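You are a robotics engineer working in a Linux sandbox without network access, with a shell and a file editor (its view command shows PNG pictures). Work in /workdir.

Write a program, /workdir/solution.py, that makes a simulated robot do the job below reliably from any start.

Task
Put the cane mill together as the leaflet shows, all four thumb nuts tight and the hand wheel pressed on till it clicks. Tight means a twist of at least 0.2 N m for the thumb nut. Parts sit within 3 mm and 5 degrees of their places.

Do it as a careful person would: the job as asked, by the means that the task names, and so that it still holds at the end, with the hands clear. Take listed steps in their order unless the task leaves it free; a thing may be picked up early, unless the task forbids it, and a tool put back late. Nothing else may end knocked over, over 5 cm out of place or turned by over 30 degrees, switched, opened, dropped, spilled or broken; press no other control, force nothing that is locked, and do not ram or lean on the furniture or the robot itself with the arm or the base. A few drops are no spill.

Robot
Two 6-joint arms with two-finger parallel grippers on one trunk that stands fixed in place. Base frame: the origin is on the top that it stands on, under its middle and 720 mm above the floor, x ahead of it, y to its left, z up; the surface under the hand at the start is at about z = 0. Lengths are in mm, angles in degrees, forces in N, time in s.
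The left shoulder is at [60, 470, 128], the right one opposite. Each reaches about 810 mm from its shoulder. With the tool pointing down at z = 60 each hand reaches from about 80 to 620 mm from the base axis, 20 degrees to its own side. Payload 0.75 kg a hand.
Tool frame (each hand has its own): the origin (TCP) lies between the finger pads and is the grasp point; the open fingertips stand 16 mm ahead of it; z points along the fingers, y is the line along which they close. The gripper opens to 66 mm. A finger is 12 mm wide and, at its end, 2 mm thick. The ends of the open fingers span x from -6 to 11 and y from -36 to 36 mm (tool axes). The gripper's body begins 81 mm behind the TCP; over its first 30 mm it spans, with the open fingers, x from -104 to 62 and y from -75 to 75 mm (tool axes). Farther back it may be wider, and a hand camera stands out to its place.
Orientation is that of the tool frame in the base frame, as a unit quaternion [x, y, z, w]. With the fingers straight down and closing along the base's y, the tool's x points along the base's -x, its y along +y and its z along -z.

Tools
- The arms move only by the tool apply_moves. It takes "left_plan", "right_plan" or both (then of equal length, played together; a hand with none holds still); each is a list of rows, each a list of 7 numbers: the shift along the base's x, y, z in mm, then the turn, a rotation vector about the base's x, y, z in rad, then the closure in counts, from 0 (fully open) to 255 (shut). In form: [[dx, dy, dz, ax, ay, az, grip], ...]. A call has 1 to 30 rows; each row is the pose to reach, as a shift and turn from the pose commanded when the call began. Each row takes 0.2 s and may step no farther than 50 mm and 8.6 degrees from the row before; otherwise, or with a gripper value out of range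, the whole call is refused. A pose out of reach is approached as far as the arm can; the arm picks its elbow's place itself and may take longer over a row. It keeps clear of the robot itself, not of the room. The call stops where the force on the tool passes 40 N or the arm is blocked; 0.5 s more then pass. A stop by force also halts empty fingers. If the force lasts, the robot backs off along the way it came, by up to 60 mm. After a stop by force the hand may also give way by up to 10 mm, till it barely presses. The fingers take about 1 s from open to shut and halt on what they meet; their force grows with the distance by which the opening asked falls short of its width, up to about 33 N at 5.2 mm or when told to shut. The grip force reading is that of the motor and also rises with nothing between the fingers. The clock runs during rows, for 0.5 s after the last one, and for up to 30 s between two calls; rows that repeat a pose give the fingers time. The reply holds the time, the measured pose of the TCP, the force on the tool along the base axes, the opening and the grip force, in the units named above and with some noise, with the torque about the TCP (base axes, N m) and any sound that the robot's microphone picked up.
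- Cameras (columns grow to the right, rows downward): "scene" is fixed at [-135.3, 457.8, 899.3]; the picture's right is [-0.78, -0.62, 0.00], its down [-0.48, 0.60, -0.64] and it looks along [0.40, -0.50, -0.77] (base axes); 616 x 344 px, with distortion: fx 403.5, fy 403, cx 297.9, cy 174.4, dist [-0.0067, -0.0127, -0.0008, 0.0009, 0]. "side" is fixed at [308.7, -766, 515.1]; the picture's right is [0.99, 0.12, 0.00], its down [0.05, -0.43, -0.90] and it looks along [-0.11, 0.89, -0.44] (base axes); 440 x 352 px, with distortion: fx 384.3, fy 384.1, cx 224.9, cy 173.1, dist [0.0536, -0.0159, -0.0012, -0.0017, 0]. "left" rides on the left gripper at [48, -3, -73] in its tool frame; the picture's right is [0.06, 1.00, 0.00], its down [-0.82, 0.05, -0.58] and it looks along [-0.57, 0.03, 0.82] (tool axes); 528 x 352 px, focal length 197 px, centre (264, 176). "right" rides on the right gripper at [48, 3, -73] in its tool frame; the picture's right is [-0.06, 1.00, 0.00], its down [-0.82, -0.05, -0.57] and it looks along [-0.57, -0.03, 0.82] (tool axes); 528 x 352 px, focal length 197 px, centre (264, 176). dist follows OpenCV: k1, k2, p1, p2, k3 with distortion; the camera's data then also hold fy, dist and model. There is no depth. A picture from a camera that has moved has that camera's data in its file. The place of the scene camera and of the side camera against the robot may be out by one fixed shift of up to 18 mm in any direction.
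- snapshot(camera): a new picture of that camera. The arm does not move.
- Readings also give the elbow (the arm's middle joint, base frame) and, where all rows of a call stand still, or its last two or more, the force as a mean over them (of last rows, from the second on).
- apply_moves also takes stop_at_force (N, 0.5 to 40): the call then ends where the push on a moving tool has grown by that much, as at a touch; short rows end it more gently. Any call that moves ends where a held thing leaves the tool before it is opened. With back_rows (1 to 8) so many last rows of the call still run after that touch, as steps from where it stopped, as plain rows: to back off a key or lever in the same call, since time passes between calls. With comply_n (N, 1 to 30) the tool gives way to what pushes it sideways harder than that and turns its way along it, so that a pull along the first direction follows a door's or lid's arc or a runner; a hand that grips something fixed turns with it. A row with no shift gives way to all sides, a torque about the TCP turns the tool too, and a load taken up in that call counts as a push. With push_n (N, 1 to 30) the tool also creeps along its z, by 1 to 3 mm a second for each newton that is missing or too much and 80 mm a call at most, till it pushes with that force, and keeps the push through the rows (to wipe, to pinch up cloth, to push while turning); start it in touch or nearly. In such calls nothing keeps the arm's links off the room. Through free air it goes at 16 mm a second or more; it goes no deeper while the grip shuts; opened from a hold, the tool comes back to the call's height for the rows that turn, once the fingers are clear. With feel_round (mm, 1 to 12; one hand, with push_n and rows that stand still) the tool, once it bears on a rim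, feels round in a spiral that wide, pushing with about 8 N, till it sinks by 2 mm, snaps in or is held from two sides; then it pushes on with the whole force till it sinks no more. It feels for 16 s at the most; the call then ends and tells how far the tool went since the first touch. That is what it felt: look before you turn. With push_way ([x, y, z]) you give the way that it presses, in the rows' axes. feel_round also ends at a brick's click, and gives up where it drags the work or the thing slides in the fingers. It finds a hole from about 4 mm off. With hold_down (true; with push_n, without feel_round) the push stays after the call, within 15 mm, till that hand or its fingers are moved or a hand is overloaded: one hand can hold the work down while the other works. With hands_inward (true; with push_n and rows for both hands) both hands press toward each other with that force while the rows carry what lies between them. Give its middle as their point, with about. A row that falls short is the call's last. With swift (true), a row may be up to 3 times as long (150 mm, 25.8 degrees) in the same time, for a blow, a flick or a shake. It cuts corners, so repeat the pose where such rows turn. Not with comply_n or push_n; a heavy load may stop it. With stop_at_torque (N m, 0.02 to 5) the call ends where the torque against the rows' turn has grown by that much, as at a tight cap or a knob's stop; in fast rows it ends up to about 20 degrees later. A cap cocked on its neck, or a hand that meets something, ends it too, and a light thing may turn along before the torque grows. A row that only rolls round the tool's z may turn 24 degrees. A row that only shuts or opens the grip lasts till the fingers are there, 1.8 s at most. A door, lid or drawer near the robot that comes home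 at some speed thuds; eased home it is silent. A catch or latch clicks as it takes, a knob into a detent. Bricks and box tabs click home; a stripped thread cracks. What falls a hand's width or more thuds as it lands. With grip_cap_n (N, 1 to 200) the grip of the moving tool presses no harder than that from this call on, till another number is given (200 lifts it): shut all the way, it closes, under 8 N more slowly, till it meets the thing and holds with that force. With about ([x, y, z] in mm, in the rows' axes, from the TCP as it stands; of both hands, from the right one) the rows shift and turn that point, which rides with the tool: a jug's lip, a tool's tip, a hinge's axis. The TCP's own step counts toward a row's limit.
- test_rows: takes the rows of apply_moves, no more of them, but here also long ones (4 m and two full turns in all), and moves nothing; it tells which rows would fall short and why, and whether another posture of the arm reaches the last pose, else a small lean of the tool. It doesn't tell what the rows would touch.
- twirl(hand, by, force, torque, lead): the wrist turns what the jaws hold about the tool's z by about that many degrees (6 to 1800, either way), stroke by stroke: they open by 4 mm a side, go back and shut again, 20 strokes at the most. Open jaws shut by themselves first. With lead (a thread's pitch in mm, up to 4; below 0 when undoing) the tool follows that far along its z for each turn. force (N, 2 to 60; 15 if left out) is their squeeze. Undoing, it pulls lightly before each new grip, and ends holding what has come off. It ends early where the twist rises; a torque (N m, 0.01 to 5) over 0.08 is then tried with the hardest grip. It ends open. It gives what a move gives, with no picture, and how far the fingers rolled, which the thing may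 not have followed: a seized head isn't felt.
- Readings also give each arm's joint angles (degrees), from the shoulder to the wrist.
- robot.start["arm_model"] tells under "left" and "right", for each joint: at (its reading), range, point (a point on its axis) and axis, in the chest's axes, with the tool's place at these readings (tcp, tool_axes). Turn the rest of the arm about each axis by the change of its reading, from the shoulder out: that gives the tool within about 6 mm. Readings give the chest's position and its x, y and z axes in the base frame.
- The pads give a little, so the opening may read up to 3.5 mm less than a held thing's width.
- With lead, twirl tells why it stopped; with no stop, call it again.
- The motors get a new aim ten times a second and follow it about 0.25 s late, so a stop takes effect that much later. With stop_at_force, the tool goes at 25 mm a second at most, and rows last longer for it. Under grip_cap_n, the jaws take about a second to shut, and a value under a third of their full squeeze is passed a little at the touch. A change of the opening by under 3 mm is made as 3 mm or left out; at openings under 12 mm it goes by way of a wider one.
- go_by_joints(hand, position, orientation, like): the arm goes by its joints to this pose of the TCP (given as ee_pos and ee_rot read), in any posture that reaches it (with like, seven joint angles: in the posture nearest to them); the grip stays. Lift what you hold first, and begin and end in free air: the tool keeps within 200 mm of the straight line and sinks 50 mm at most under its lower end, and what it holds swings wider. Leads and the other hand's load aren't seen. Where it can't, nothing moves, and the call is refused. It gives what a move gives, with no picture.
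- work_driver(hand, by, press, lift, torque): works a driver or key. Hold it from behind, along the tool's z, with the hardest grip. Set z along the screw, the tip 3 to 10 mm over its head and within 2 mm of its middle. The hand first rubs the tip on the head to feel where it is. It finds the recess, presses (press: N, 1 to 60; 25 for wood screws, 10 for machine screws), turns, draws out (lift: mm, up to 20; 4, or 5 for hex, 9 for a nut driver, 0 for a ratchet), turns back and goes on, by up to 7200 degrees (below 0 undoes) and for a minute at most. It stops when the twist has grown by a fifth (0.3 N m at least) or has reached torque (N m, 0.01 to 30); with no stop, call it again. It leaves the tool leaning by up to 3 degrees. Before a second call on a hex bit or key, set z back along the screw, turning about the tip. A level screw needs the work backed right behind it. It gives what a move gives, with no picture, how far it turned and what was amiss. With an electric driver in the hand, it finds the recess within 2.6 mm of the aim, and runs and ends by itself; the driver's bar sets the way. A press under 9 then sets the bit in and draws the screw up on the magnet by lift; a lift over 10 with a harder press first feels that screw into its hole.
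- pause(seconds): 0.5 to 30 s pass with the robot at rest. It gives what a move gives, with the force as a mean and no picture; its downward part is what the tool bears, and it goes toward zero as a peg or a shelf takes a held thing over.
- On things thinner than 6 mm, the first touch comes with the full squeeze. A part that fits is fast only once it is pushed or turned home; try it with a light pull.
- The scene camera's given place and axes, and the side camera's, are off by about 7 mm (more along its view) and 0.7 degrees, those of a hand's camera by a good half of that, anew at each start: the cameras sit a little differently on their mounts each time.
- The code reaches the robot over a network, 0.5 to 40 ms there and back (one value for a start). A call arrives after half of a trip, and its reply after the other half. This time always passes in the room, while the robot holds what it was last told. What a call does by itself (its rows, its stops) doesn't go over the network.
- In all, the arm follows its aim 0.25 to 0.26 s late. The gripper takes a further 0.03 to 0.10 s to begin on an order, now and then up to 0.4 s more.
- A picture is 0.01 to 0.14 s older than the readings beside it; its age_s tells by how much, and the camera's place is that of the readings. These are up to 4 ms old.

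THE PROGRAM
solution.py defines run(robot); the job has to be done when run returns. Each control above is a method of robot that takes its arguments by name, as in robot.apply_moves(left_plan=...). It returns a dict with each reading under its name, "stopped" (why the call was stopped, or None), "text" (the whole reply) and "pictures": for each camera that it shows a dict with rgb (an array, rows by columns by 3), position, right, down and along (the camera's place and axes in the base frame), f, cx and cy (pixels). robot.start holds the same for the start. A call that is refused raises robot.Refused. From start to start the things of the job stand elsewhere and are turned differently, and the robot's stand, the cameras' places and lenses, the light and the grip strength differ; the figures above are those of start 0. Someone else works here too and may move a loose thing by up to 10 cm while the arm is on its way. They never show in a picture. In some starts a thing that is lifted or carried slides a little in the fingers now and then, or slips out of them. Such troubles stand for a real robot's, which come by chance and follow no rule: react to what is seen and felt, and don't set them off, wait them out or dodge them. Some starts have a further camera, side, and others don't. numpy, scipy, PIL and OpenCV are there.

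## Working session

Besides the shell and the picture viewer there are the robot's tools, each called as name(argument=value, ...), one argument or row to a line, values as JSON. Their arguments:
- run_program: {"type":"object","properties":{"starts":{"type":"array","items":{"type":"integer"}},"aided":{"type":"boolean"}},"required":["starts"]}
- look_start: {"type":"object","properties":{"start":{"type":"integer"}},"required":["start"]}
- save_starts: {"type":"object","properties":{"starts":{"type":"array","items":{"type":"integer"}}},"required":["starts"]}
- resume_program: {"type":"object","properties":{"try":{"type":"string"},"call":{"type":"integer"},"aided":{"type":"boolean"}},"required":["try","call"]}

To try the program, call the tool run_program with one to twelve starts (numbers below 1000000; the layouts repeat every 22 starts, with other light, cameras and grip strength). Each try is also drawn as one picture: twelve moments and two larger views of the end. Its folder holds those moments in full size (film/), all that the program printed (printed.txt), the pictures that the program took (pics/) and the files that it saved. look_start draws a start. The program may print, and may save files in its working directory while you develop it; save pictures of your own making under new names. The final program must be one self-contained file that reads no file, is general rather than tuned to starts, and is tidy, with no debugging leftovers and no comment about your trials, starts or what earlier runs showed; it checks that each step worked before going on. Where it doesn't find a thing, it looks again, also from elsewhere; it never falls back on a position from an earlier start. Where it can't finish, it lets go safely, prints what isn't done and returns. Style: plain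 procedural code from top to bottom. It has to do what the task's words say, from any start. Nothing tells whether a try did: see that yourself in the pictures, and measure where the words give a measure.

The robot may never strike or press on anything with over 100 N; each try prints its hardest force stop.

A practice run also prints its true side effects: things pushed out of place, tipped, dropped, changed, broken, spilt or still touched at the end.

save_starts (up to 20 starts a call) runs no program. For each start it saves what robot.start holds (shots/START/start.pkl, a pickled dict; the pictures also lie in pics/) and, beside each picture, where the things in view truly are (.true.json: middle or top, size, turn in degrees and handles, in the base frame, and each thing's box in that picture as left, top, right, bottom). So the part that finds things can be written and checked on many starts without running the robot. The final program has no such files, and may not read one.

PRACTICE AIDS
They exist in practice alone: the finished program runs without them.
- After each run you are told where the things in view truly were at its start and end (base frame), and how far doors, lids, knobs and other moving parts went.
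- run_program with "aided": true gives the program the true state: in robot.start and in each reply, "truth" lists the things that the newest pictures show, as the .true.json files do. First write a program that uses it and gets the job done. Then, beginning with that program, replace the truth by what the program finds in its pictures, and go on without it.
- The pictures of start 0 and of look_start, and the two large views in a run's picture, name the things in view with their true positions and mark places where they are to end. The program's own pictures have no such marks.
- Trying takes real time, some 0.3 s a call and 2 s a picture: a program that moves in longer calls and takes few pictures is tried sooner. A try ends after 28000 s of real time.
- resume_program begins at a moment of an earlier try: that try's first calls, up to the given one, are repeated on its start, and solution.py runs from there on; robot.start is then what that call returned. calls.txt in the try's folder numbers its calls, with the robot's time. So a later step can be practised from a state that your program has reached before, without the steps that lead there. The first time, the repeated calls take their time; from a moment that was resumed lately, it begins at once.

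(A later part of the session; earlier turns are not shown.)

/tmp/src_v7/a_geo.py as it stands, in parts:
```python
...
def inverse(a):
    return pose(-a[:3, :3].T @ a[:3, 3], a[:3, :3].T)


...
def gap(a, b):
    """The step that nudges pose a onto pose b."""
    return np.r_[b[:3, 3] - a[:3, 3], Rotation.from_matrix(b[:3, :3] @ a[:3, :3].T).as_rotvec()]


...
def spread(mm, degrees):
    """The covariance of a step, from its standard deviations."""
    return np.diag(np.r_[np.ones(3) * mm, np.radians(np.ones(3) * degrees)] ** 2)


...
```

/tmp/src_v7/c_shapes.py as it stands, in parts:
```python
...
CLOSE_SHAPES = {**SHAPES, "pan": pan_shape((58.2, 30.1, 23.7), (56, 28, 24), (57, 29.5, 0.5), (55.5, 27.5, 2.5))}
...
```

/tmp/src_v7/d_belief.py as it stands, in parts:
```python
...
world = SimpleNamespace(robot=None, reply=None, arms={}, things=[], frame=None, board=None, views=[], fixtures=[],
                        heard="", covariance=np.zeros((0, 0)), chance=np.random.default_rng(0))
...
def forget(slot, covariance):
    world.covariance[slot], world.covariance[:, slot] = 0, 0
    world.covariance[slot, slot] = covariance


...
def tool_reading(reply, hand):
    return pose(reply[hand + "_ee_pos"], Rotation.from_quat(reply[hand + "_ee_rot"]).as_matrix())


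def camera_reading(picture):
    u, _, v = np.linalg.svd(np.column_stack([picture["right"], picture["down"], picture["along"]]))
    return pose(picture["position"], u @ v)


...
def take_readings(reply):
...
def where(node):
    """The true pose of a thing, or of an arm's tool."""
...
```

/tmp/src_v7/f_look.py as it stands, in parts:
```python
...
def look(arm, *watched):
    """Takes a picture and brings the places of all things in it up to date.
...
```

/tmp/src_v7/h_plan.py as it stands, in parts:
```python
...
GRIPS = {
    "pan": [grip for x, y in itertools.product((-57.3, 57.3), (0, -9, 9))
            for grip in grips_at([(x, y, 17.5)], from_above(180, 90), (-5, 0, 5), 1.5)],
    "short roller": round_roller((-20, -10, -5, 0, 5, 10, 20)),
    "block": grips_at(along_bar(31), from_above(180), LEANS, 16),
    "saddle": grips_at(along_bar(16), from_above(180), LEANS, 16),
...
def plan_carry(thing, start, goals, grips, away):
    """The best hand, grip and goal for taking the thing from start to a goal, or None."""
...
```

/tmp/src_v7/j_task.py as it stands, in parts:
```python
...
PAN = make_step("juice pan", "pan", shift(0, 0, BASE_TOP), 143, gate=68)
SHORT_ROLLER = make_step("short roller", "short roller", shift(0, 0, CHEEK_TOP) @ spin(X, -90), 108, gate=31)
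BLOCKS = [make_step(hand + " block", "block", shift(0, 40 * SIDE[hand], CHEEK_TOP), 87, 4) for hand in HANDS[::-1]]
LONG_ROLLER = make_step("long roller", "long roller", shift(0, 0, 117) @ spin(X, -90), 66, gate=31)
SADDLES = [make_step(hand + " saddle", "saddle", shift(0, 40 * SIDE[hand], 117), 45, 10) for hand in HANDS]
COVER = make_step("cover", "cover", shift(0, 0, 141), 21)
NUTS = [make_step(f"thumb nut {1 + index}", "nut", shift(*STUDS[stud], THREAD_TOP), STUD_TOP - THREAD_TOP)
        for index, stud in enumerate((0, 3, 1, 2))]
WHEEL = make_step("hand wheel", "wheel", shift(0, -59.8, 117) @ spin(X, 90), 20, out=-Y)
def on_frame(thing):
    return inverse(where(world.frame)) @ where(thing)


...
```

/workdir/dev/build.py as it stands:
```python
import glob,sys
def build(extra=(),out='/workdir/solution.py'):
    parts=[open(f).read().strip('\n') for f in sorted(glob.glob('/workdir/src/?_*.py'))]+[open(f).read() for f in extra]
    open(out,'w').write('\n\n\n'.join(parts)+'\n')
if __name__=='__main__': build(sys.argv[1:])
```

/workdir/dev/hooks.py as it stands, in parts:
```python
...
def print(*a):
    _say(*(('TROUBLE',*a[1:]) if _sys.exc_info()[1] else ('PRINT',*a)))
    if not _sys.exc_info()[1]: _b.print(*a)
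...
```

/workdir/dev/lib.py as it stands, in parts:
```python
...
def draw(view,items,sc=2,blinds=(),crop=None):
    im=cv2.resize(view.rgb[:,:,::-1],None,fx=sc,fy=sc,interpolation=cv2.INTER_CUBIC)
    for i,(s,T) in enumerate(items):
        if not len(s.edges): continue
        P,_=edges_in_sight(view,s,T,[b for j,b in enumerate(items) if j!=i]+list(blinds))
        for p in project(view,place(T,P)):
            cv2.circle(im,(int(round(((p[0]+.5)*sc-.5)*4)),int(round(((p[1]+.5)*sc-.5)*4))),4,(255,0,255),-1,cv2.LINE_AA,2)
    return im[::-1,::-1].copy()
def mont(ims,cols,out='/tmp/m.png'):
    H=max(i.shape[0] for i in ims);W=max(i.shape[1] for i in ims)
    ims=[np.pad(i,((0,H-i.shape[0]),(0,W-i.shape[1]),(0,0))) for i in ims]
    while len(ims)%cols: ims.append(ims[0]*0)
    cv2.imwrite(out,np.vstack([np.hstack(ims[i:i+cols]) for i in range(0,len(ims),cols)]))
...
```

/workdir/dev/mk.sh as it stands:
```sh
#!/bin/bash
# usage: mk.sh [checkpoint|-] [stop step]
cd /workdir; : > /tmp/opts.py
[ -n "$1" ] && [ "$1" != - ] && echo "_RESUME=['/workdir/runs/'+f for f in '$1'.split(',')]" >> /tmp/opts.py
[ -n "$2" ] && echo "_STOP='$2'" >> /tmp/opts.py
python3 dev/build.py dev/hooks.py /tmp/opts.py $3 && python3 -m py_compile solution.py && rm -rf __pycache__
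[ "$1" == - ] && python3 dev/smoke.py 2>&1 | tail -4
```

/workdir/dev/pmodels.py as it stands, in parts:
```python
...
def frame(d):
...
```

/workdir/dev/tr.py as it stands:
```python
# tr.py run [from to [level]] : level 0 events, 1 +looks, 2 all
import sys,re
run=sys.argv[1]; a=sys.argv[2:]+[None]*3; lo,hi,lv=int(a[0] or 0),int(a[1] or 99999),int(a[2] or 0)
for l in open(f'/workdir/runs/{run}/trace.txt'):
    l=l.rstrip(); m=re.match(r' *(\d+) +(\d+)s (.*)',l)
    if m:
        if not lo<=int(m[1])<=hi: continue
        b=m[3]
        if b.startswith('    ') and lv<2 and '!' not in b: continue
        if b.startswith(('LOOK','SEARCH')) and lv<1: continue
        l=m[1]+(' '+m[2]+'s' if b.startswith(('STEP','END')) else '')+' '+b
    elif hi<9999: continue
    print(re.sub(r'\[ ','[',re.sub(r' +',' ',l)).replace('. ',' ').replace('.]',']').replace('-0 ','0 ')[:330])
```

```bash
cd /workdir && cat dev/hooks.py; ls dev
```

```text
import pickle as _pickle, time as _time, sys as _sys, os as _os
np.set_printoptions(precision=1, suppress=True, linewidth=200)
_N=[0]; _T0=_time.time(); _OUT=open('trace.txt','w'); _LOOKS=open('looks.pkl','wb')
import builtins as _b
def _say(*a): _b.print(f'{_N[0]:4d} {_time.time()-_T0:4.0f}s',*a,file=_OUT,flush=True)
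def _rel(t):
    T=inverse(where(world.frame))@where(t)
    if t.kind in('nut','wheel') or 'roller' in t.kind: return f'{T[:3,3]} ax{np.degrees(T[:3,2])}'
    return f'{T[:3,3]} t{np.degrees(T[:2,2])} y{(np.degrees(np.arctan2(T[1,0],T[0,0]))+90)%180-90:.1f}'
def _held():
    return ' '.join(f'{t.kind[:2]}{_rel(t)}' for t in world.things if is_arm(t.parent))
class _Log:
    def __init__(s,robot): s._r=robot; s.start=robot.start; s.Refused=robot.Refused
    def __getattr__(s,name):
        def call(**kw):
            r=getattr(s._r,name)(**kw)
            if name!='test_rows': _N[0]+=1
            s.last=r; return r
        return call
_KEYS=('clock','left','right','chest','stops so far')
_take=take_readings; _cur=[None]
def take_readings(r):
    _take(r); name,kw=_cur[0]; hs=[h for h in HANDS if h+'_plan' in kw or kw.get('hand')==h]
    opts={k:v for k,v in kw.items() if not k.endswith('_plan') and k not in('push_way','position','like','orientation','hand')}
    notes=[l for l in r['text'].split('\n') if (not l.startswith(_KEYS) or 'reach' in l) and l!=r['stopped']]
    st=(r['stopped'] or '').split(';')[0].replace('the force on the tool changed by as much as was asked','TOUCH').replace('the torque grew by the amount asked','grew').replace(' (the readings are from after the stop)','').replace('stopped in ','')
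    for h in hs or HANDS[:1]:
        rows=kw.get(h+'_plan',[[0]*7]); a=world.arms[h]
        _say('   ',name[:5] if name!='apply_moves' else '',h[0],len(rows),np.array(rows[-1][:3],float),'F',np.round(r[h+'_wrist_force']).astype(int),'w',a.opening,' '.join(f'{k[:7]}={v}' for k,v in opts.items()),_held() or where(a)[:3,3],'!' if (st and 'grew' not in st) or notes else '',st,' | '.join(notes))
_call=call
def call(name,**kw):
    _cur[0]=(name,kw); return _call(name,**kw)
_mv=make_view
def make_view(arm,picture):
    v=_mv(arm,picture); v.rgb=np.asarray(picture['rgb']); return v
def _keep(name):
    f=globals()[name]
    def g(view,arm,thing):
        thing.match=f(view,arm,thing); return thing.match
    globals()[name]=g
_keep('sight'); _keep('sight_shifted')
_look=look
def look(arm,*a,**k):
    v=_look(arm,*a,**k)
    _pickle.dump((_N[0],arm.hand,v.at,v.focal,v.centre,[(t.kind,where(t),t.seen) for t in world.things],where(arm),arm.opening,cv2.imencode('.png',v.rgb)[1]),_LOOKS); _LOOKS.flush()
    _say('LOOK',arm.hand[0],' '.join(f"{t.kind[:2]}{'+' if t.seen else '-'}{t.match.quality*100:.0f}{'*' if t.parent is arm else ''}" for t in world.things if t.seen is not None),_held())
    return v
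def _wrap(name,show=lambda r,a:''):
    if name not in globals(): return
    f=globals()[name]
    def g(*a,**k):
        t=_time.time(); r=f(*a,**k); _say(name.upper(),f'{_time.time()-t:.1f}s',show(r,a)); return r
    globals()[name]=g
def _plan(p,a): return p and f"{p.arm.hand} cost {p.cost:.1f} grip {p.grip.cost:.1f} skew {p.grip.skew[1,3]:.0f},{p.grip.skew[1,2]*57:.0f} z{(p.goal@p.grip.at)[:3,2]*57.3} goal {p.goal[:3,3]}"
_wrap('plan_shifting',_plan)
_wrap('search',lambda r,a:f'{a[0]} '+(f'{r.quality:.2f} {r.at[:3,3]} {r.at[:3,2]}' if r else 'none'))
_wrap('pick_up',lambda r,a:f'{r} {a[0].kind} {_plan(a[1],0)} slip {gap(inverse(a[1].grip.at),a[0].local)*[1,1,1,57.3,57.3,57.3]}')
_wrap('let_go',lambda r,a:f'{a[0].kind} {a[0].seen} {_rel(a[0])} frame {where(world.frame)[:3,3]}')
_wrap('twist',lambda r,a:'%.2f'%r)
_wrap('plan_strokes',lambda r,a:f'{r[0].hand} {r[1:]}')
_wrap('found_on_way_in',lambda r,a:f'{r} {_rel(a[0].thing)}')
_wrap('find_again',lambda r,a:f'{a[0].kind} {where(a[0])[:3,3]} {_rel(a[0])}')
_ALL=[PAN,SHORT_ROLLER,*BLOCKS,LONG_ROLLER,*SADDLES,COVER,*NUTS,WHEEL]; _NJOB=len(JOB)
def _checkpoint():
    keep={k:v for k,v in vars(world).items() if k not in('robot','views','reply')}
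    for t in world.things: t.match=None
    _pickle.dump((keep,[{k:v for k,v in vars(s).items() if k in('thing','seat','arm','grip','clicked')} for s in _ALL],_N[0],_NJOB-len(JOB)),open(f'cp{_N[0]}.pkl','wb'))
_carry_out=carry_out
def carry_out(action,step):
    _checkpoint(); _say('STEP',action.__name__,step.name)
    if globals().get('_STOP')==step.name: raise SystemExit
    r=_carry_out(action,step)
    if action.__name__!='fit' and step.thing: _say('DONE',_rel(step.thing))
    return r
_recover=recover
def print(*a):
    _say(*(('TROUBLE',*a[1:]) if _sys.exc_info()[1] else ('PRINT',*a)))
    if not _sys.exc_info()[1]: _b.print(*a)
_run=run
def run(robot):
    robot=_Log(robot)
    try:
        if globals().get('_RESUME'):
            _cands=[_pickle.load(open(f,'rb')) for f in _RESUME]
            keep,steps,_N[0],*done=min(_cands,key=lambda c:sum(np.linalg.norm(c[0]['arms'][h].reading[:3,3]-robot.start[h+'_ee_pos']) for h in HANDS)); vars(world).update(keep); world.robot=robot; world.reply=robot.start
            for s,t in zip(_ALL,steps): vars(s).update(t if done else {'thing':t})
            for s in _ALL:
                for o in (s,s.thing):
                    if hasattr(o,'grip') and o.grip and not hasattr(o.grip,'skew'): o.grip.skew=np.eye(4); o.grip.opening=o.grip.width+20
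            world.heard=getattr(world,'heard','')
            del JOB[:done[0] if done else sum(t is not None for t in steps)]
            for t in world.things: t.shape=CLOSE_SHAPES[t.kind]; t.lost=False
            for a in world.arms.values():
                if np.linalg.norm(a.reading[:3,3]-robot.start[a.hand+'_ee_pos'])>1:
                    _take(robot.start); a.grip=int(np.clip((66-a.opening)/0.257,0,255)); aim_afresh(a)
            assemble()
            for a in world.arms.values(): park(a)
        else: _run(robot)
        _checkpoint()
    except SystemExit: pass
    except Exception:
        import traceback; e=_sys.exc_info(); _say('ERROR',repr(e[1]),[f'{f.name}:{f.lineno}' for f in traceback.extract_tb(e[2]) if f.name!='g'])
    _say('END')
ba.py
ba0.pkl
base0.py
build.py
drop.py
drops.py
dropstat.py
ed.py
geo.py
hooks.py
kin.py
lib.py
logwrap.py
mk.sh
mont.py
plot.py
pmodels.py
pvis.py
rep.py
rlog.py
see.py
smoke.py
t1.py
t10.py
t11.py
t12.py
t13.py
t14.py
t15.py
t16.py
t17.py
t18.py
t19.py
t2.py
t20.py
t21.py
t22.py
t23.py
t24.py
t25.py
t26.py
t27.py
t28.py
t29.py
t3.py
t30.py
t31.py
t32.py
t33.py
t34.py
t35.py
t36.py
t37.py
t4.py
t5.py
t6.py
t7.py
t8.py
t9.py
tr.py
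```

```bash
cd /workdir && python3 - <<'E'
import cv2,numpy as np
ns=['064','067','070','075','085','087','103','106','111','115','118','120']
ims=[]
for n in ns:
    im=cv2.imread(f'runs/052_start111/pics/{n}_left.png'); cv2.putText(im,n,(5,20),0,0.7,(0,255,255),2); ims.append(im)
cv2.imwrite('/tmp/m.png',np.vstack([np.hstack(ims[i:i+3]) for i in range(0,12,3)]))
E
dev/mk.sh - "short roller"
```

```text
undefined: set()
smoke ok []
```

View /tmp/m.png

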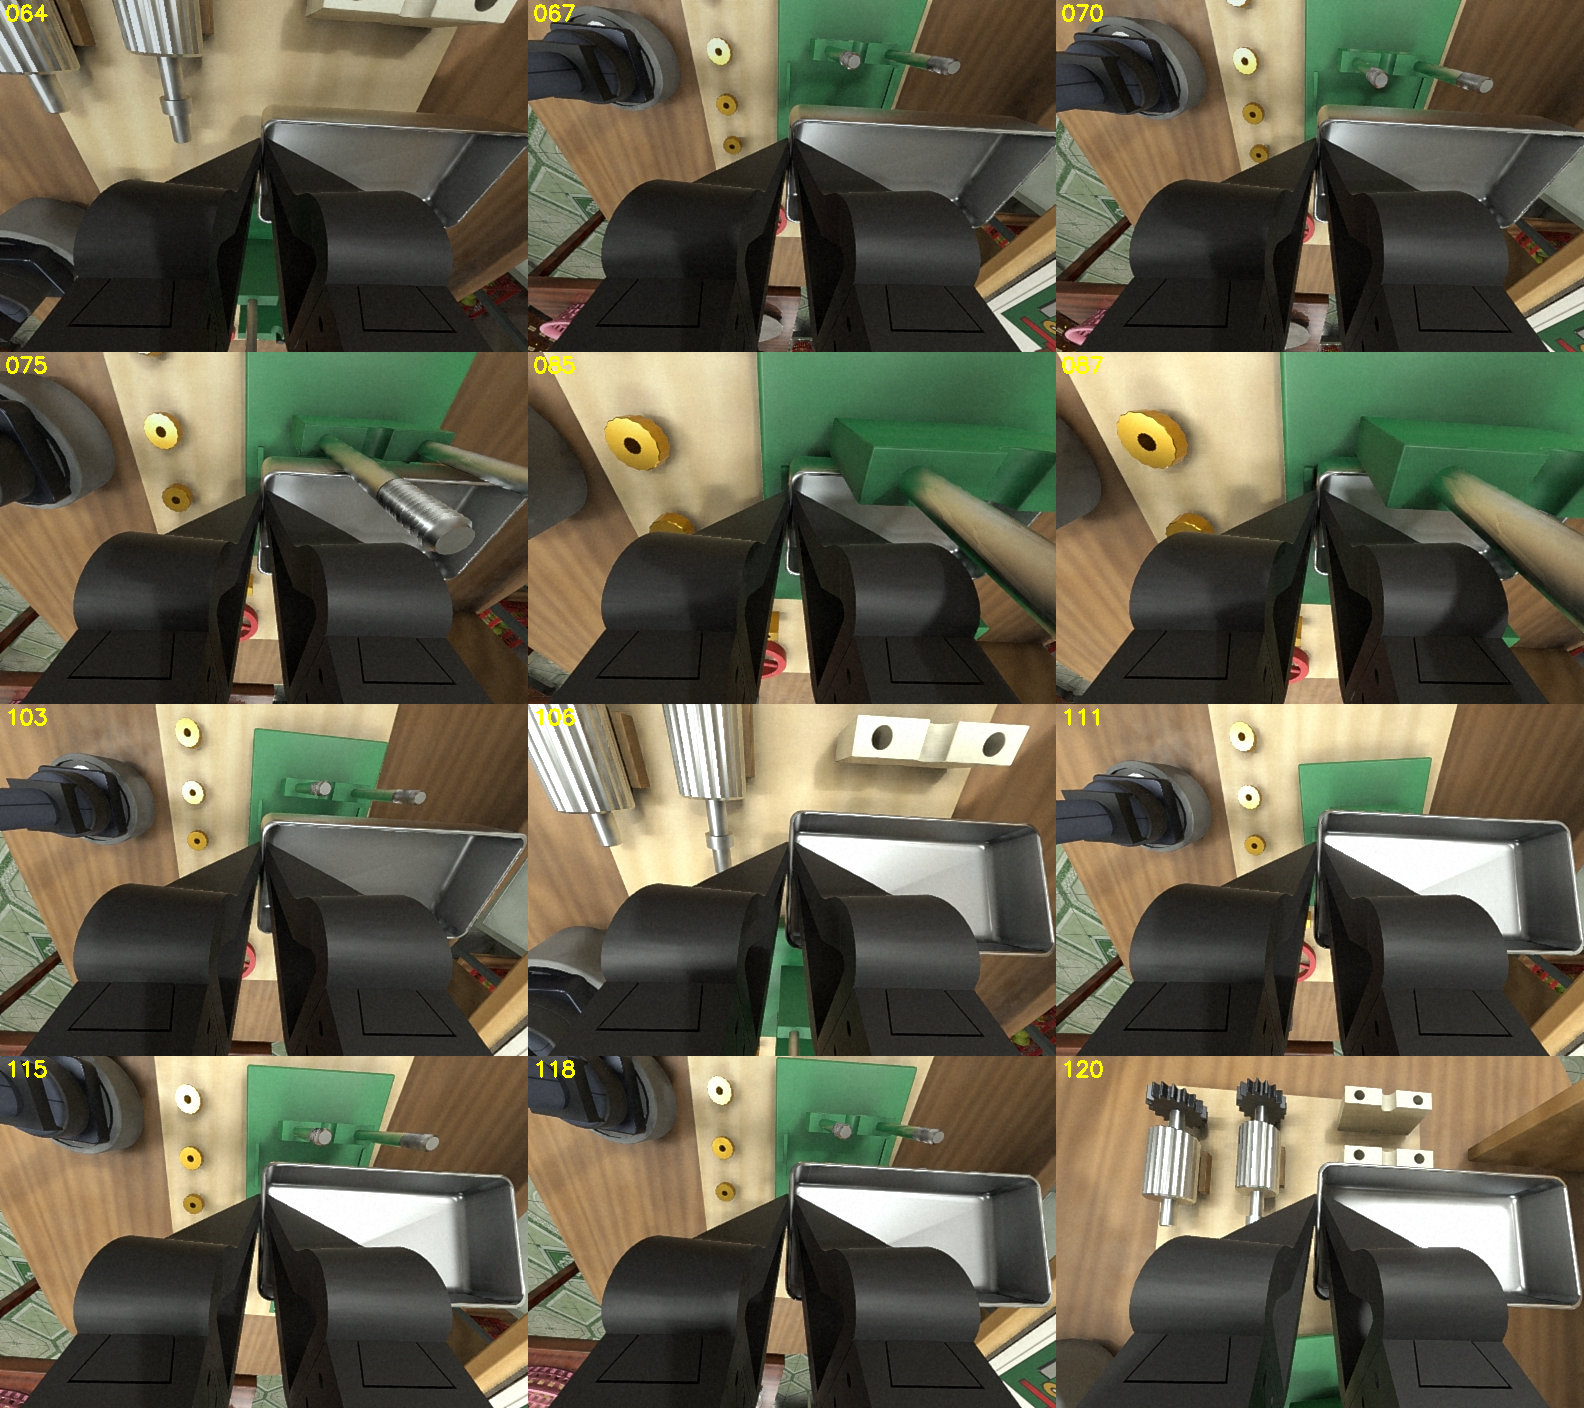

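run_program(
  starts=[111],
)

```text
start 111: the program ran to its end; ended at 166 s after 86 calls; force stops 0; side effects: none; picture: runs/053_start111/film.png
truly, at the start (base frame, mm): cane mill frame middle [254.0, -5.0, 93.0], turned -88.0 degrees; short roller middle [92.0, 217.0, 35.0], turned 2.0 degrees; long roller middle [166.0, 218.0, 35.0], turned 2.0 degrees; juice pan middle [279.0, 156.0, 24.0], turned -88.0 degrees; nylon block middle [279.0, 286.0, 33.0], turned -88.0 degrees; brass saddle middle [289.0, -156.0, 24.0], turned -88.0 degrees; nylon block middle [281.0, 231.0, 33.0], turned -88.0 degrees; brass saddle middle [154.0, -160.0, 24.0], turned -88.0 degrees; mill cover middle [295.0, -259.0, 23.0], turned -88.0 degrees; thumb nut middle [109.0, 80.0, 20.0], turned -88.0 degrees; thumb nut middle [111.0, 20.0, 20.0], turned -88.0 degrees; thumb nut middle [113.0, -39.0, 20.0], turned -88.0 degrees; thumb nut middle [115.0, -99.0, 20.0], turned -88.0 degrees; hand wheel middle [152.0, -265.0, 41.0], turned -88.0 degrees; cane mill leaflet middle [509.0, 0.0, 333.0], turned -91.0 degrees; cane mill board middle [209.0, -6.0, 12.0], turned -88.0 degrees
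truly, at the end (base frame, mm): cane mill frame middle [254.0, -5.0, 93.0], turned -88.0 degrees; short roller middle [92.0, 217.0, 35.0], turned 2.0 degrees; long roller middle [166.0, 217.0, 35.0], turned 2.0 degrees; juice pan middle [254.0, -3.0, 44.0], turned -88.0 degrees; nylon block middle [279.0, 286.0, 33.0], turned -88.0 degrees; brass saddle middle [289.0, -156.0, 24.0], turned -88.0 degrees; nylon block middle [281.0, 231.0, 33.0], turned -88.0 degrees; brass saddle middle [154.0, -160.0, 24.0], turned -88.0 degrees; mill cover middle [295.0, -259.0, 23.0], turned -88.0 degrees; thumb nut middle [109.0, 80.0, 20.0], turned -88.0 degrees; thumb nut middle [111.0, 20.0, 20.0], turned -88.0 degrees; thumb nut middle [113.0, -39.0, 20.0], turned -88.0 degrees; thumb nut middle [115.0, -99.0, 20.0], turned -88.0 degrees; hand wheel middle [152.0, -265.0, 41.0], turned -88.0 degrees; cane mill board middle [209.0, -6.0, 12.0], turned -88.0 degrees; cane mill leaflet middle [509.0, 0.0, 333.0], turned -91.0 degrees
```

```bash
cd /workdir && python3 dev/tr.py 053_start111 40 90 2 | cut -c1-210; cat dev/see.py; cat runs/052_start111/pics/085_left.json; cat dev/lib.py
```

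```text
40 r 30 [13.6 -175.2 33.4] F [3 2 2] w 66.0 [208.3 -364.9 228.4]
41 r 3 [0.9 -13.8 2.8] F [2 3 2] w 66.0 [209.3 -379.2 231.2]
42 l 1 [-0.5 -0.7 0.8] F [0 0 -1] w 20.8 [204.8 377.2 230.4]
43 l 18 [29.3 -216.2 -138.3] F [-2 5 0] w 20.8 [228.2 160.1 89.6]
44 LOOK l fr+73 bo+73 pa+76 lo+58 bl+72
45 l 3 [-4.3 2.3 -32.5] F [0 0 2] w 20.8 [224.7 157.6 60.2]
46 LOOK l fr+77 pa+70 lo+58
47 l 2 [3.5 1.9 -13.5] F [0 -2 2] w 20.8 [225.7 156.9 47.2]
48 l 1 [0.2 1.4 -8.7] F [0 -1 2] w 20.8 [226.7 160.6 39.2]
49 l 1 [-0.3 -7.4 3.2] F [-1 5 0] w 20.8 [227.3 158.4 37.4]
50 l 1 [-2.5 1.9 4.8] F [4 -4 -2] w 20.8 [224.6 157.5 38.8]
51 l 1 [2.8 2.4 -0.4] F [2 -6 -1] w 20.8 [224.7 157.2 39.8]
52 l 1 [-0.5 -1.8 -1.1] F [2 -4 0] w 1.9 [225 156.8 39.6]
53 l 5 [-0.8 -3.8 54.7] F [1 0 -4] w 1.9 pa[29.3 160.4 48.1] t[0.1 -0.1] y0.0
54 LOOK l fr+73 bo+75 pa+66* lo+53 bl+78 pa[29.4 159 46.3] t[-0.1 -0.2] y-0.2
54 PICK_UP 17.0s None pan left cost 3.5 grip 0.0 skew 0,0 z[0.1 0 -57.3] goal [257.5 -7.7 31.8] slip [0.2 0.8 1.4 -0.1 0.1 -0.3]
55 l 17 [-23.8 -161.7 125.4] F [-2 6 -3] w 1.9 pa[3 -5.9 177.8] t[0 -0.2] y0.6
56 LOOK l fr+74 bo+83 nu+79 nu+77 nu+81 pa+68* pa[1.3 -5.9 178.7] t[-0.2 -0.5] y0.6
57 l 1 [2.9 9.5 -7.1] F [4 -12 2] w 1.9 pa[1.9 -2.1 160.8] t[0 -0.5] y-0.1
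58 l 1 [-5.4 -1 13.5] F [0 0 -3] w 1.9 pa[1.1 -0.7 169.8] t[0 0.2] y0.1
59 LOOK l fr+73 bo+83 nu+78 nu+77 nu+78 pa+67* pa[1.3 -0.5 169.8] t[-0.1 0.2] y0.1
60 l 3 [-2.2 3.1 -36.4] F [2 -4 -1] w 1.9 stop_at=16 pa[-4.5 2.4 139.9] t[0 -0.2] y-0.0
61 l 3 [4.8 1.5 -43.5] F [-1 -2 2] w 1.9 stop_at=16 pa[-3.7 3.5 107.9] t[0.2 -0.4] y-0.1
62 l 2 [2.6 0.7 -20.7] F [1 -1 2] w 1.9 stop_at=16 pa[-2.7 5.1 88.1] t[0.2 -1.1] y-0.1
63 LOOK l fr+69 bo+79 wh+83 nu+81 nu+79 pa+65* pa[-3 5.6 88 ] t[0.4 -1.7] y-0.1
64 l 1 [1.2 0 1.8] F [2 -8 1] w 1.9 pa[-1.1 5.6 79.1] t[0.4 -1.2] y0.2
65 l 1 [-3.2 -5.6 11.3] F [0 -1 -4] w 1.9 pa[-0.9 4 83.7] t[0.2 -0.5] y-0.1
66 l 1 [0.9 -3.8 -7.5] F [-2 10 -2] w 1.9 pa[0.8 -0.5 90.7] t[-0.1 0.1] y-0.1
67 l 1 [-1.9 3.3 -6.8] F [0 0 3] w 1.9 pa[0.3 -0.5 86.9] t[0.1 0 ] y-0.1
68 l 1 [-0.3 0.5 4.2] F [2 -6 1] w 1.9 push_n=5 pa[0.1 0.5 81.2] t[0.1 0 ] y0.1
69 l 1 [-0.5 -0.1 -12.6] F [0 -1 2] w 1.9 push_n=5 pa[0 0.6 74.9] t[0 0.2] y0.1
70 l 1 [1.7 -5.8 2.7] F [-3 10 -2] w 1.9 push_n=5 pa[0.4 -1.6 70.7] t[-0.2 0 ] y-0.1
71 l 3 [2.3 9.2 -35.6] F [1 -3 2] w 1.9 stop_at=16 pa[-0.8 0.8 41.2] t[0.1 0.1] y-0.4
72 l 2 [-0.4 0.8 -18.2] F [2 -6 7] w 1.9 stop_at=16 pa[-1.9 1 25.1] t[0 0.5] y-0.1
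73 l 1 [2 -1.3 -4.1] F [-3 5 10] w 1.9 stop_at=16 pa[-1.8 1.1 24.8] t[0.1 0.1] y-0.0
74 LOOK l fr+70 bo+74 wh+80 nu+80 nu+71 pa+57* pa[-2 0.9 23.7] t[0.4 0.5] y-0.3
75 l 1 [-2.3 -1.4 -3 ] F [-2 6 11] w 2.2 push_n=5 pa[-1.8 1.1 23.3] t[0.5 0 ] y-0.1
76 l 1 [1 -2.5 -1.6] F [-3 10 7] w 1.9 push_n=5 pa[-0.4 0.9 19.1] t[-0.3 -0.9] y-0.2
77 LOOK l fr+72 bo+76 wh+82 nu+81 pa+63* pa[-0.6 -2.4 18.2] t[-0.2 5.2] y-0.2
78 l 2 [0.7 -0.8 3.2] F [-5 14 5] w 1.9 pa[-0.5 -1 19.7] t[-0.1 0.3] y0.2
79 l 1 [0.9 1.5 3.2] F [-3 6 3] w 13.9 pa[0 -0.1 19.7] t[-0.2 0 ] y0.2
80 l 1 [-1 -3.7 17.4] F [0 -2 -3] w 13.9 [200.1 -2.3 63 ]
81 l 2 [3.1 0 16.5] F [-1 0 -6] w 13.9 [200.4 -2.1 74.2]
82 l 3 [-3.4 -1.9 33.3] F [0 0 -4] w 13.9 [202.8 -4.3 110.2]
83 l 3 [-2.7 -0.3 34.8] F [-1 1 -3] w 13.9 [201.3 -5.5 149.5]
84 l 3 [-0.1 -2.7 26.1] F [-4 12 -4] w 13.9 [201.2 -9.4 185.2]
85 l 3 [-0.1 1.6 26 ] F [-4 12 -4] w 13.9 [200.8 -8.6 211.5]
86 LOOK l fr+74 bo+82 nu+76 nu+79 pa+77
86 LET_GO 4.8s pan True [0.1 1.3 19.3] t[-0.9 -2.3] y0.3 frame [256.9 -6.9 12.1]
86 115s STEP fit short roller
86 115s END
# see.py run call,call,... [cols] [scale] [crop] : overlay of what was believed after these looks
from lib import *
def looks(run):
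    out={}
    with open(f'/workdir/runs/{run}/looks.pkl','rb') as f:
        while True:
            try: r=pickle.load(f); out[r[0]]=r
            except Exception: return out
def pic(run,n,h):
    fs=sorted(glob.glob(f'/workdir/runs/{run}/pics/*_{h}.png'),key=lambda f:abs(int(os.path.basename(f).split('_')[0])-n-1))
    return cv2.imread(fs[0])[:,:,::-1].copy()
def view_of(run,rec):
    n,h,at,f,c,things,tool,opening=rec[:8]; rgb=cv2.imdecode(rec[8],1)
    lab=cv2.cvtColor(cv2.GaussianBlur(rgb.astype("f4"),(0,0),0.6)/255,cv2.COLOR_RGB2Lab); w=lab*np.float32([1,1.3,1.3])
    v=SimpleNamespace(at=at,focal=f,centre=c,size=np.array(rgb.shape[1::-1]),rgb=rgb,lab=lab,colours=colour_maps(lab),dx=cv2.Scharr(w,-1,1,0,scale=1/32),dy=cv2.Scharr(w,-1,0,1,scale=1/32))
    v.edge_maps=edge_maps(v); v.fingers=silhouette(v,[p for _,p in finger_solids(opening,-1)+finger_solids(opening,1)],tool)
    return v
if __name__=='__main__':
    run=sys.argv[1]; L=looks(run); ims=[]; a=sys.argv[3:]+[None]*4; sc=float(a[1] or 1.5)
    for n in sys.argv[2].split(','):
        plain=n.endswith('p'); n=int(n.rstrip('p')); n=min(L,key=lambda k:abs(k-n)); v=view_of(run,L[n])
        im=draw(v,[] if plain else [(SHAPES[k],T) for k,T,_ in L[n][5]],sc)
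        if a[2]: x0,y0,x1,y1=[int(float(t)*sc) for t in a[2].split(',')]; im=im[y0:y1,x0:x1].copy()
        cv2.putText(im,str(n),(4,16),0,0.6,(0,255,255),2); ims.append(im)
    if os.path.exists('/tmp/m.png'): os.remove('/tmp/m.png')
    mont(ims,int(a[0] or 2))
{"position": [198.7, 55.4, 136.2], "right": [0.9935, 0.1097, -0.0294], "down": [0.1078, -0.8306, 0.5465], "along": [0.0356, -0.5461, -0.8369], "f": 197.0, "cx": 264.0, "cy": 176.0, "age_s": 0.029}import glob,os,sys,pickle,json,time
os.environ.setdefault('OPENBLAS_NUM_THREADS','1')
for _f in sorted(glob.glob('/workdir/src/?_*.py')): exec(compile(open(_f).read(),_f,'exec'))
np.set_printoptions(precision=2,suppress=True,linewidth=170)
def rlog(run):
    out=[]
    with open(f'/workdir/{run}/log.pkl','rb') as f:
        while True:
            try: out.append(pickle.load(f))
            except Exception: return out
def reset():
    world.arms={};world.things=[];world.frame=None;world.covariance=np.zeros((0,0))
def draw(view,items,sc=2,blinds=(),crop=None):
    im=cv2.resize(view.rgb[:,:,::-1],None,fx=sc,fy=sc,interpolation=cv2.INTER_CUBIC)
    for i,(s,T) in enumerate(items):
        if not len(s.edges): continue
        P,_=edges_in_sight(view,s,T,[b for j,b in enumerate(items) if j!=i]+list(blinds))
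        for p in project(view,place(T,P)):
            cv2.circle(im,(int(round(((p[0]+.5)*sc-.5)*4)),int(round(((p[1]+.5)*sc-.5)*4))),4,(255,0,255),-1,cv2.LINE_AA,2)
    return im[::-1,::-1].copy()
def mont(ims,cols,out='/tmp/m.png'):
    H=max(i.shape[0] for i in ims);W=max(i.shape[1] for i in ims)
    ims=[np.pad(i,((0,H-i.shape[0]),(0,W-i.shape[1]),(0,0))) for i in ims]
    while len(ims)%cols: ims.append(ims[0]*0)
    cv2.imwrite(out,np.vstack([np.hstack(ims[i:i+cols]) for i in range(0,len(ims),cols)]))
LIE=spin(X,-90)
LAY=[('frame',shift(45,0,0)),('board',shift(0,0,0)),('wheel',shift(-65,-255,0)),('cover',shift(78,-255,0)),('pan',shift(76,160,0)),('block',shift(80,290,0)),('block',shift(80,235,0)),('saddle',shift(75,-152,0)),('saddle',shift(-60,-152,0)),
     ('long roller',shift(-35.5,234.5,23.5)@LIE),('short roller',shift(-109.5,222,23.5)@LIE)]+[('nut',shift(-97,y,0)) for y in(90,30,-30,-90)]
def board_truth(s):
    for f in glob.glob(f'/workdir/shots/{s%22}/pics/*.true.json'):
        for t in json.load(open(f))['things']:
            if t['name']=='cane mill board': return shift(*t['centre'][:2],12)@spin(Z,t['yaw']+90)
```

```bash
cd /workdir && ls runs/053_start111/*.pkl && ls shots/111 2>/dev/null; cat > dev/replay.py <<'E'
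# offline replay of a hookless run's pictures on top of a checkpoint
from lib import *
def picture(run,n,h):
    p=json.load(open(f'/workdir/runs/{run}/pics/{n:03d}_{h}.json')); p['rgb']=cv2.imread(f'/workdir/runs/{run}/pics/{n:03d}_{h}.png')[:,:,::-1].copy(); return p
def load(cp):
    keep,steps,*_=pickle.load(open('/workdir/runs/'+cp,'rb')); vars(world).update(keep)
    for s,t in zip([PAN,SHORT_ROLLER,*BLOCKS,LONG_ROLLER,*SADDLES,COVER,*NUTS,WHEEL],steps): vars(s).update(t)
    for t in world.things: t.shape=CLOSE_SHAPES[t.kind]
def nominal_mount(h):
    st=pickle.load(open('/workdir/shots/0/start.pkl','rb')); return inverse(tool_reading(st,h))@camera_reading(st['pictures'][h])
def show(run,n,h,opening,*watched):
    p=picture(run,n,h); r={}
    for k,a in world.arms.items():
        T=camera_reading(p)@inverse(nominal_mount(h)) if k==h else a.reading
        r[k+'_ee_pos']=T[:3,3]; r[k+'_ee_rot']=Rotation.from_matrix(T[:3,:3]).as_quat(); r[k+'_gripper_width']=opening if k==h else a.opening
    take_readings(r); world.robot=SimpleNamespace(snapshot=lambda camera:{'pictures':{h:p}})
    v=look(world.arms[h],*watched); v.rgb=p['rgb']; return v
def rel(t):
    T=on_frame(t); return f'{T[:3,3].round(1)} t{np.degrees(T[:2,2]).round(1)} y{(np.degrees(np.arctan2(T[1,0],T[0,0]))+90)%180-90:.1f}'
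_ss=sight_shifted
def sight_shifted(v,a,t):
    t.match=_ss(v,a,t); return t.match
import lib; lib.sight_shifted=sight_shifted
E
cat > dev/t38.py <<'E'
from replay import *
load('053_start111/cp39.pkl'); run='052_start111'; arm=world.arms['left']
pan=[t for t in world.things if t.kind=='pan'][0]
plan=plan_carry(pan,where(pan),[where(world.frame)@s for s in PAN.seats],GRIPS['pan'],160*Z)
show(run,57,'left',20.8,pan); show(run,59,'left',20.8,pan)
pan.grip=plan.grip; pan.parent=arm; pan.local=inverse(plan.grip.at); forget(pan.slot,spread(1.5,2.5)); ims=[]
for n in (64,67,70,75,85,87,103,106,111,115,118,120,125):
    v=show(run,n,'left',1.9,pan)
    print(n,pan.seen,round(pan.match.quality,2),pan.match.count,rel(pan),'slip',(gap(inverse(pan.grip.at),pan.local)*[1,1,1,57.3,57.3,57.3]).round(1),'tool',(inverse(where(world.frame))@where(arm))[:3,3].round(1),np.degrees(where(arm)[:2,2]).round(1),'frame',world.frame.seen,where(world.frame)[:3,3].round(1))
    ims.append(draw(v,[(t.shape,where(t)) for t in (world.frame,pan)],1))
mont(ims[3:12],3)
E
cd dev && python3 t38.py
```

```text
runs/053_start111/cp39.pkl
runs/053_start111/cp86.pkl
runs/053_start111/looks.pkl
64 True 0.66 118 [ 30.9 159.5  48.2] t[-0.3 -0.5] y0.5 slip [-1.8 -0.2 -0.9 -0.3 -0.3 -0.3] tool [-26.2 166.4  74.9] [0.  0.8] frame True [257.2  -7.5  12.4]
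67 True 0.66 118 [ -1.9  -7.4 181. ] t[-0.4  0.6] y-0.1 slip [-1.4 -0.6 -1.3 -0.3 -0.2 -0.3] tool [-58.7   0.3 207.1] [ 0.1 -0.4] frame True [257.1  -7.2  12.4]
70 True 0.68 117 [ -0.3  -0.2 169.6] t[ 0.1 -0.1] y-0.1 slip [-1.3 -0.6 -1.4 -0.3 -0.1 -0.3] tool [-56.8   7.2 196.2] [-0.3  0.2] frame True [257.1  -7.3  12.4]
75 True 0.65 89 [-2.9  5.2 86.6] t[ 0.3 -1.6] y0.5 slip [-0.7 -0.7 -1.3 -0.2  0.5 -0.7] tool [-59.2  11.4 113.4] [-0.5  1.1] frame True [257.1  -7.2  12.3]
85 True 0.58 30 [-0.7  1.6 22.9] t[0.5 0.5] y0.5 slip [-0.6  0.7 -0.2  0.1 -0.1 -1.3] tool [-58.4   8.8  50.5] [-0.4 -0.3] frame True [257.1  -7.1  12.3]
87 True 0.6 21 [ 1.8  0.9 19. ] t[0.2 0.6] y1.1 slip [-0.9  0.7 -1.3  0.  -0.8 -0.9] tool [-56.2   7.3  45.5] [-0.2  0.3] frame True [257.1  -7.2  12.2]
103 True 0.69 119 [ -1.5  -0.4 169.9] t[-0.3 -2.7] y0.6 slip [-4.1 -0.3 -2.6 -0.2 -7.3 -0.4] tool [-58.6   4.6 196. ] [-0.1 10. ] frame True [257.3  -7.   12.2]
106 True 0.6 127 [ 22.  163.4  52.7] t[ 1.1 39.5] y-1.1 slip [-11.5  -0.6  -6.8   0.2 -51.1   0.1] tool [-34.3 178.8  75.9] [-0.4  7.5] frame True [257.6  -7.1  12.2]
111 True 0.69 126 [  0.2  18.4 176.8] t[ 3.3 36.1] y-5.5 slip [ -8.8  -0.3 -13.5  -0.3 -48.8  -0.2] tool [-55.3  36.2 192.9] [-0.   9.4] frame True [257.  -29.4  12.1]
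115 True 0.71 124 [  0.4  -9.2 175.8] t[ 0.1 36.7] y-0.5 slip [ -8.4  -0.6 -15.8   0.  -46.3   0.2] tool [-56.3   3.9 188.7] [-0.4  6.5] frame True [257.  -29.4  12.1]
118 True 0.73 124 [ -0.3  -9.2 196.4] t[-0.2 38.6] y-0.3 slip [ -8.5  -0.5 -15.5   0.1 -45.9   0.1] tool [-57.1   4.4 208.7] [0.1 3.6] frame True [257.  -29.4  12.2]
120 True 0.73 127 [ 41.8 179.8  97.5] t[-2.   3.5] y-6.0 slip [ -8.6  -0.4 -14.4  -0.1 -43.7   0.4] tool [-15.4 187.9 114.4] [ 1.7 37.1] frame None [257.1 -29.4  12.2]
125 True 0.71 109 [ 21.6   1.2 101.2] t[-4.4 23.3] y-2.9 slip [ -8.4   0.  -14.1  -0.2 -43.3   0.6] tool [-36.8  12.4 112.5] [ 4.4 19.5] frame False [257.1 -29.4  12.2]
```

View /tmp/m.png

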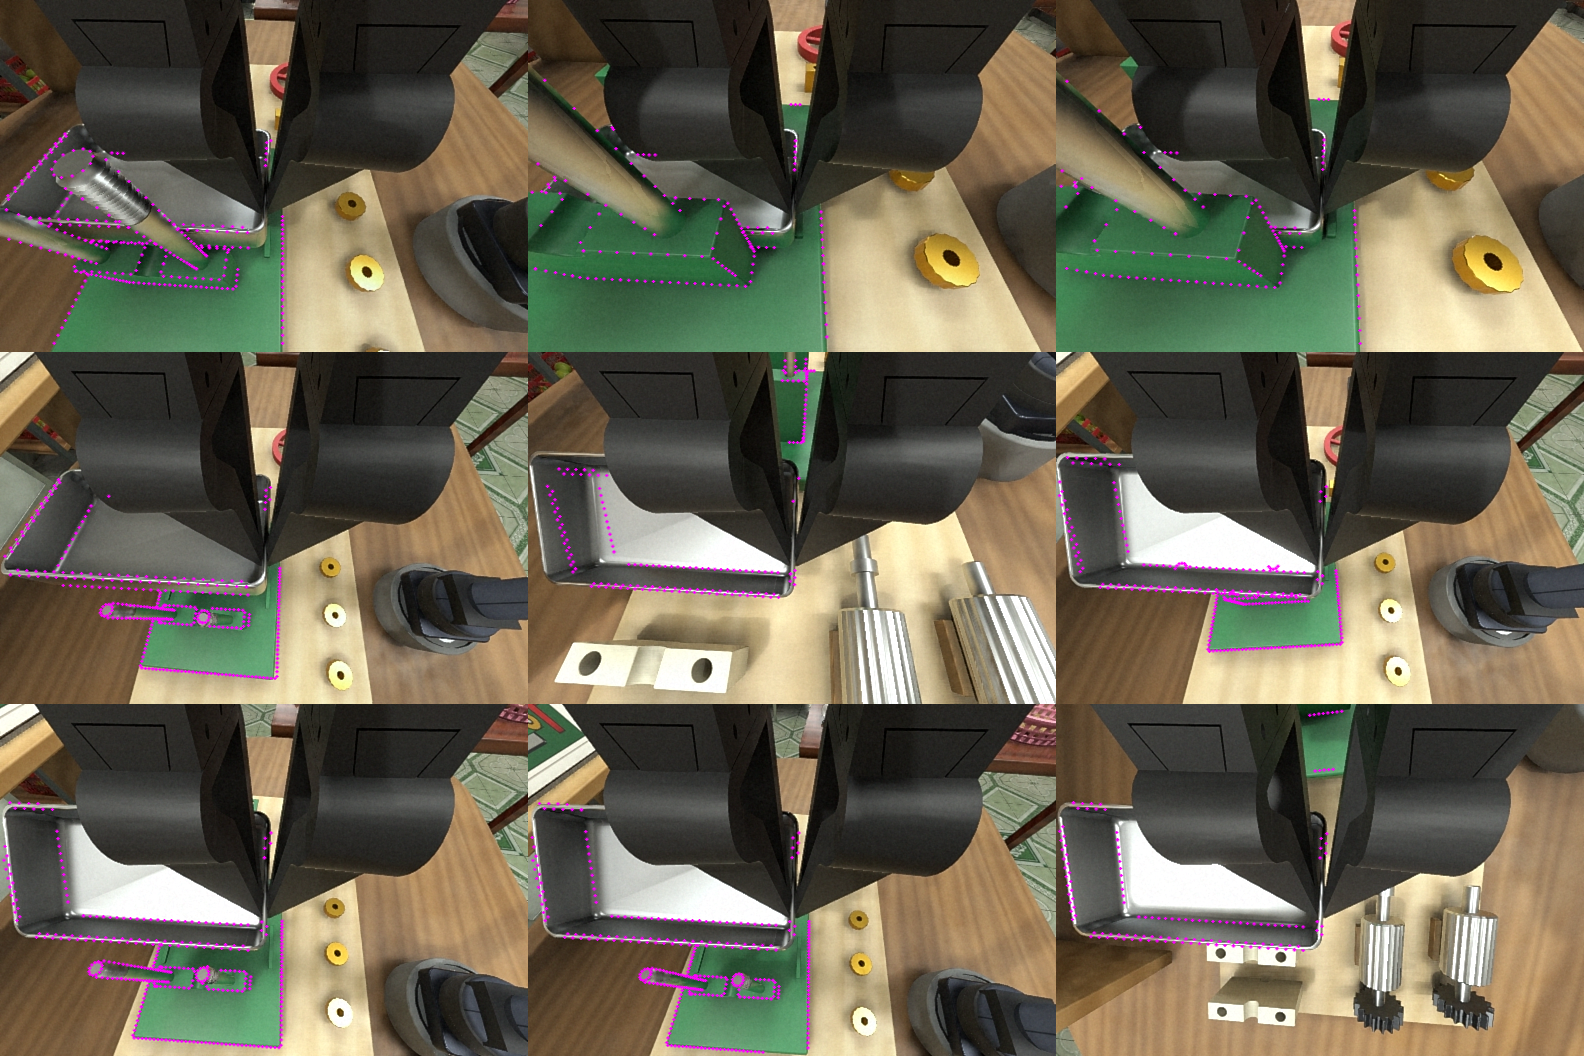

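```bash
cd /workdir && cat dev/t26.py; cat dev/ed.py; ls runs/052_start104/pics | tail -24 | grep png | tr '\n' ' '; tail -30 runs/052_start104/calls.txt | tr '\n' ';'; ls runs/051_start94/*.pkl | tr '\n' ' '
```

```text
# planner on the state at the end of a run
from lib import *
for f in sys.argv[1:]:
    keep,steps,*_=pickle.load(open(sorted(glob.glob(f'/workdir/runs/{f}/cp*.pkl'),key=lambda n:int(n.split('cp')[-1][:-4]))[-1],'rb')); vars(world).update(keep)
    ALL=[PAN,SHORT_ROLLER,*BLOCKS,LONG_ROLLER,*SADDLES,COVER,*NUTS,WHEEL]
    step,thing=next((s,t['thing']) for s,t in zip(ALL,steps) if t['thing'] and t['thing'].parent is None)
    frame=where(world.frame); goals=[frame@pose(step.drop*step.out)@s for s in step.seats]; away=(step.entry+15-step.drop)*way_out(step)
    s=plan_shifting(thing,goals,away); print(f,step.kind,s and (s.cost,s.goal[:3,3]))
    gs=downward(SPARE_GRIPS[thing.kind],[where(thing)]); c=lifting_costs([where(thing)],gs); ob=obstacles(); res=[]
    for h,w,_ in itertools.islice(cheapest(c),700):
        g=gs[w]; fr=clearances(world.arms[HANDS[h]],where(thing)@g.at@g.skew,ABOVE*Z,g.opening,ob); res.append((fr.min(),np.flatnonzero(fr<1).tolist(),((where(thing)@g.at@g.skew)[:3,2]*57).round()))
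    names=['table','trunk','leaflet','cr','cr']+[t.kind for t in world.things]
    for r in sorted(res,key=lambda r:(len(r[1]),-r[0]))[:5]: print('   ',round(r[0],1),[names[i] for i in r[1]],r[2])
def _p(f): return f if '/' in f else '/workdir/src/'+(f if f.endswith('.py') else f+'.py')
def sub(f,a,b,n=1):
    f=_p(f); s=open(f).read(); assert a in s,(f,a); open(f,'w').write(s.replace(a,b) if n==0 else s.replace(a,b,n))
def between(f,a,b,new):
    f=_p(f); s=open(f).read(); i=s.index(a); j=s.index(b,i) if b else len(s); open(f,'w').write(s[:i]+new+s[j:])
363_right.png 370_right.png 372_right.png 376_right.png 381_right.png 383_right.png 388_right.png 393_left.png 395_left.png 404_left.png 409_left.png 412_left.png 360 520.4 s apply_moves;361 521.2 s apply_moves;362 522.1 s apply_moves;363 523.2 s apply_moves;364 530.3 s apply_moves;365 534.2 s apply_moves;366 535.0 s apply_moves;367 535.0 s snapshot;368 542.1 s apply_moves;369 544.9 s apply_moves;370 545.6 s apply_moves;371 545.6 s snapshot;372 549.4 s apply_moves;373 550.1 s apply_moves;374 550.2 s snapshot;375 580.2 s go_by_joints;376 581.0 s apply_moves;377 608.2 s go_by_joints;378 609.0 s apply_moves;379 637.8 s go_by_joints;380 638.5 s apply_moves;381 669.3 s go_by_joints;382 670.0 s apply_moves;383 693.6 s go_by_joints;384 694.3 s apply_moves;385 722.8 s go_by_joints;386 723.6 s apply_moves;387 749.2 s go_by_joints;388 750.0 s apply_moves;389 753.6 s apply_moves;runs/051_start94/cp1016.pkl runs/051_start94/cp1058.pkl runs/051_start94/cp1142.pkl runs/051_start94/cp118.pkl runs/051_start94/cp153.pkl runs/051_start94/cp186.pkl runs/051_start94/cp227.pkl runs/051_start94/cp295.pkl runs/051_start94/cp330.pkl runs/051_start94/cp362.pkl runs/051_start94/cp39.pkl runs/051_start94/cp393.pkl runs/051_start94/cp486.pkl runs/051_start94/cp553.pkl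 runs/051_start94/cp661.pkl runs/051_start94/cp690.pkl runs/051_start94/cp803.pkl runs/051_start94/cp81.pkl runs/051_start94/cp828.pkl runs/051_start94/cp926.pkl runs/051_start94/cp968.pkl runs/051_start94/cp994.pkl runs/051_start94/looks.pkl 
```

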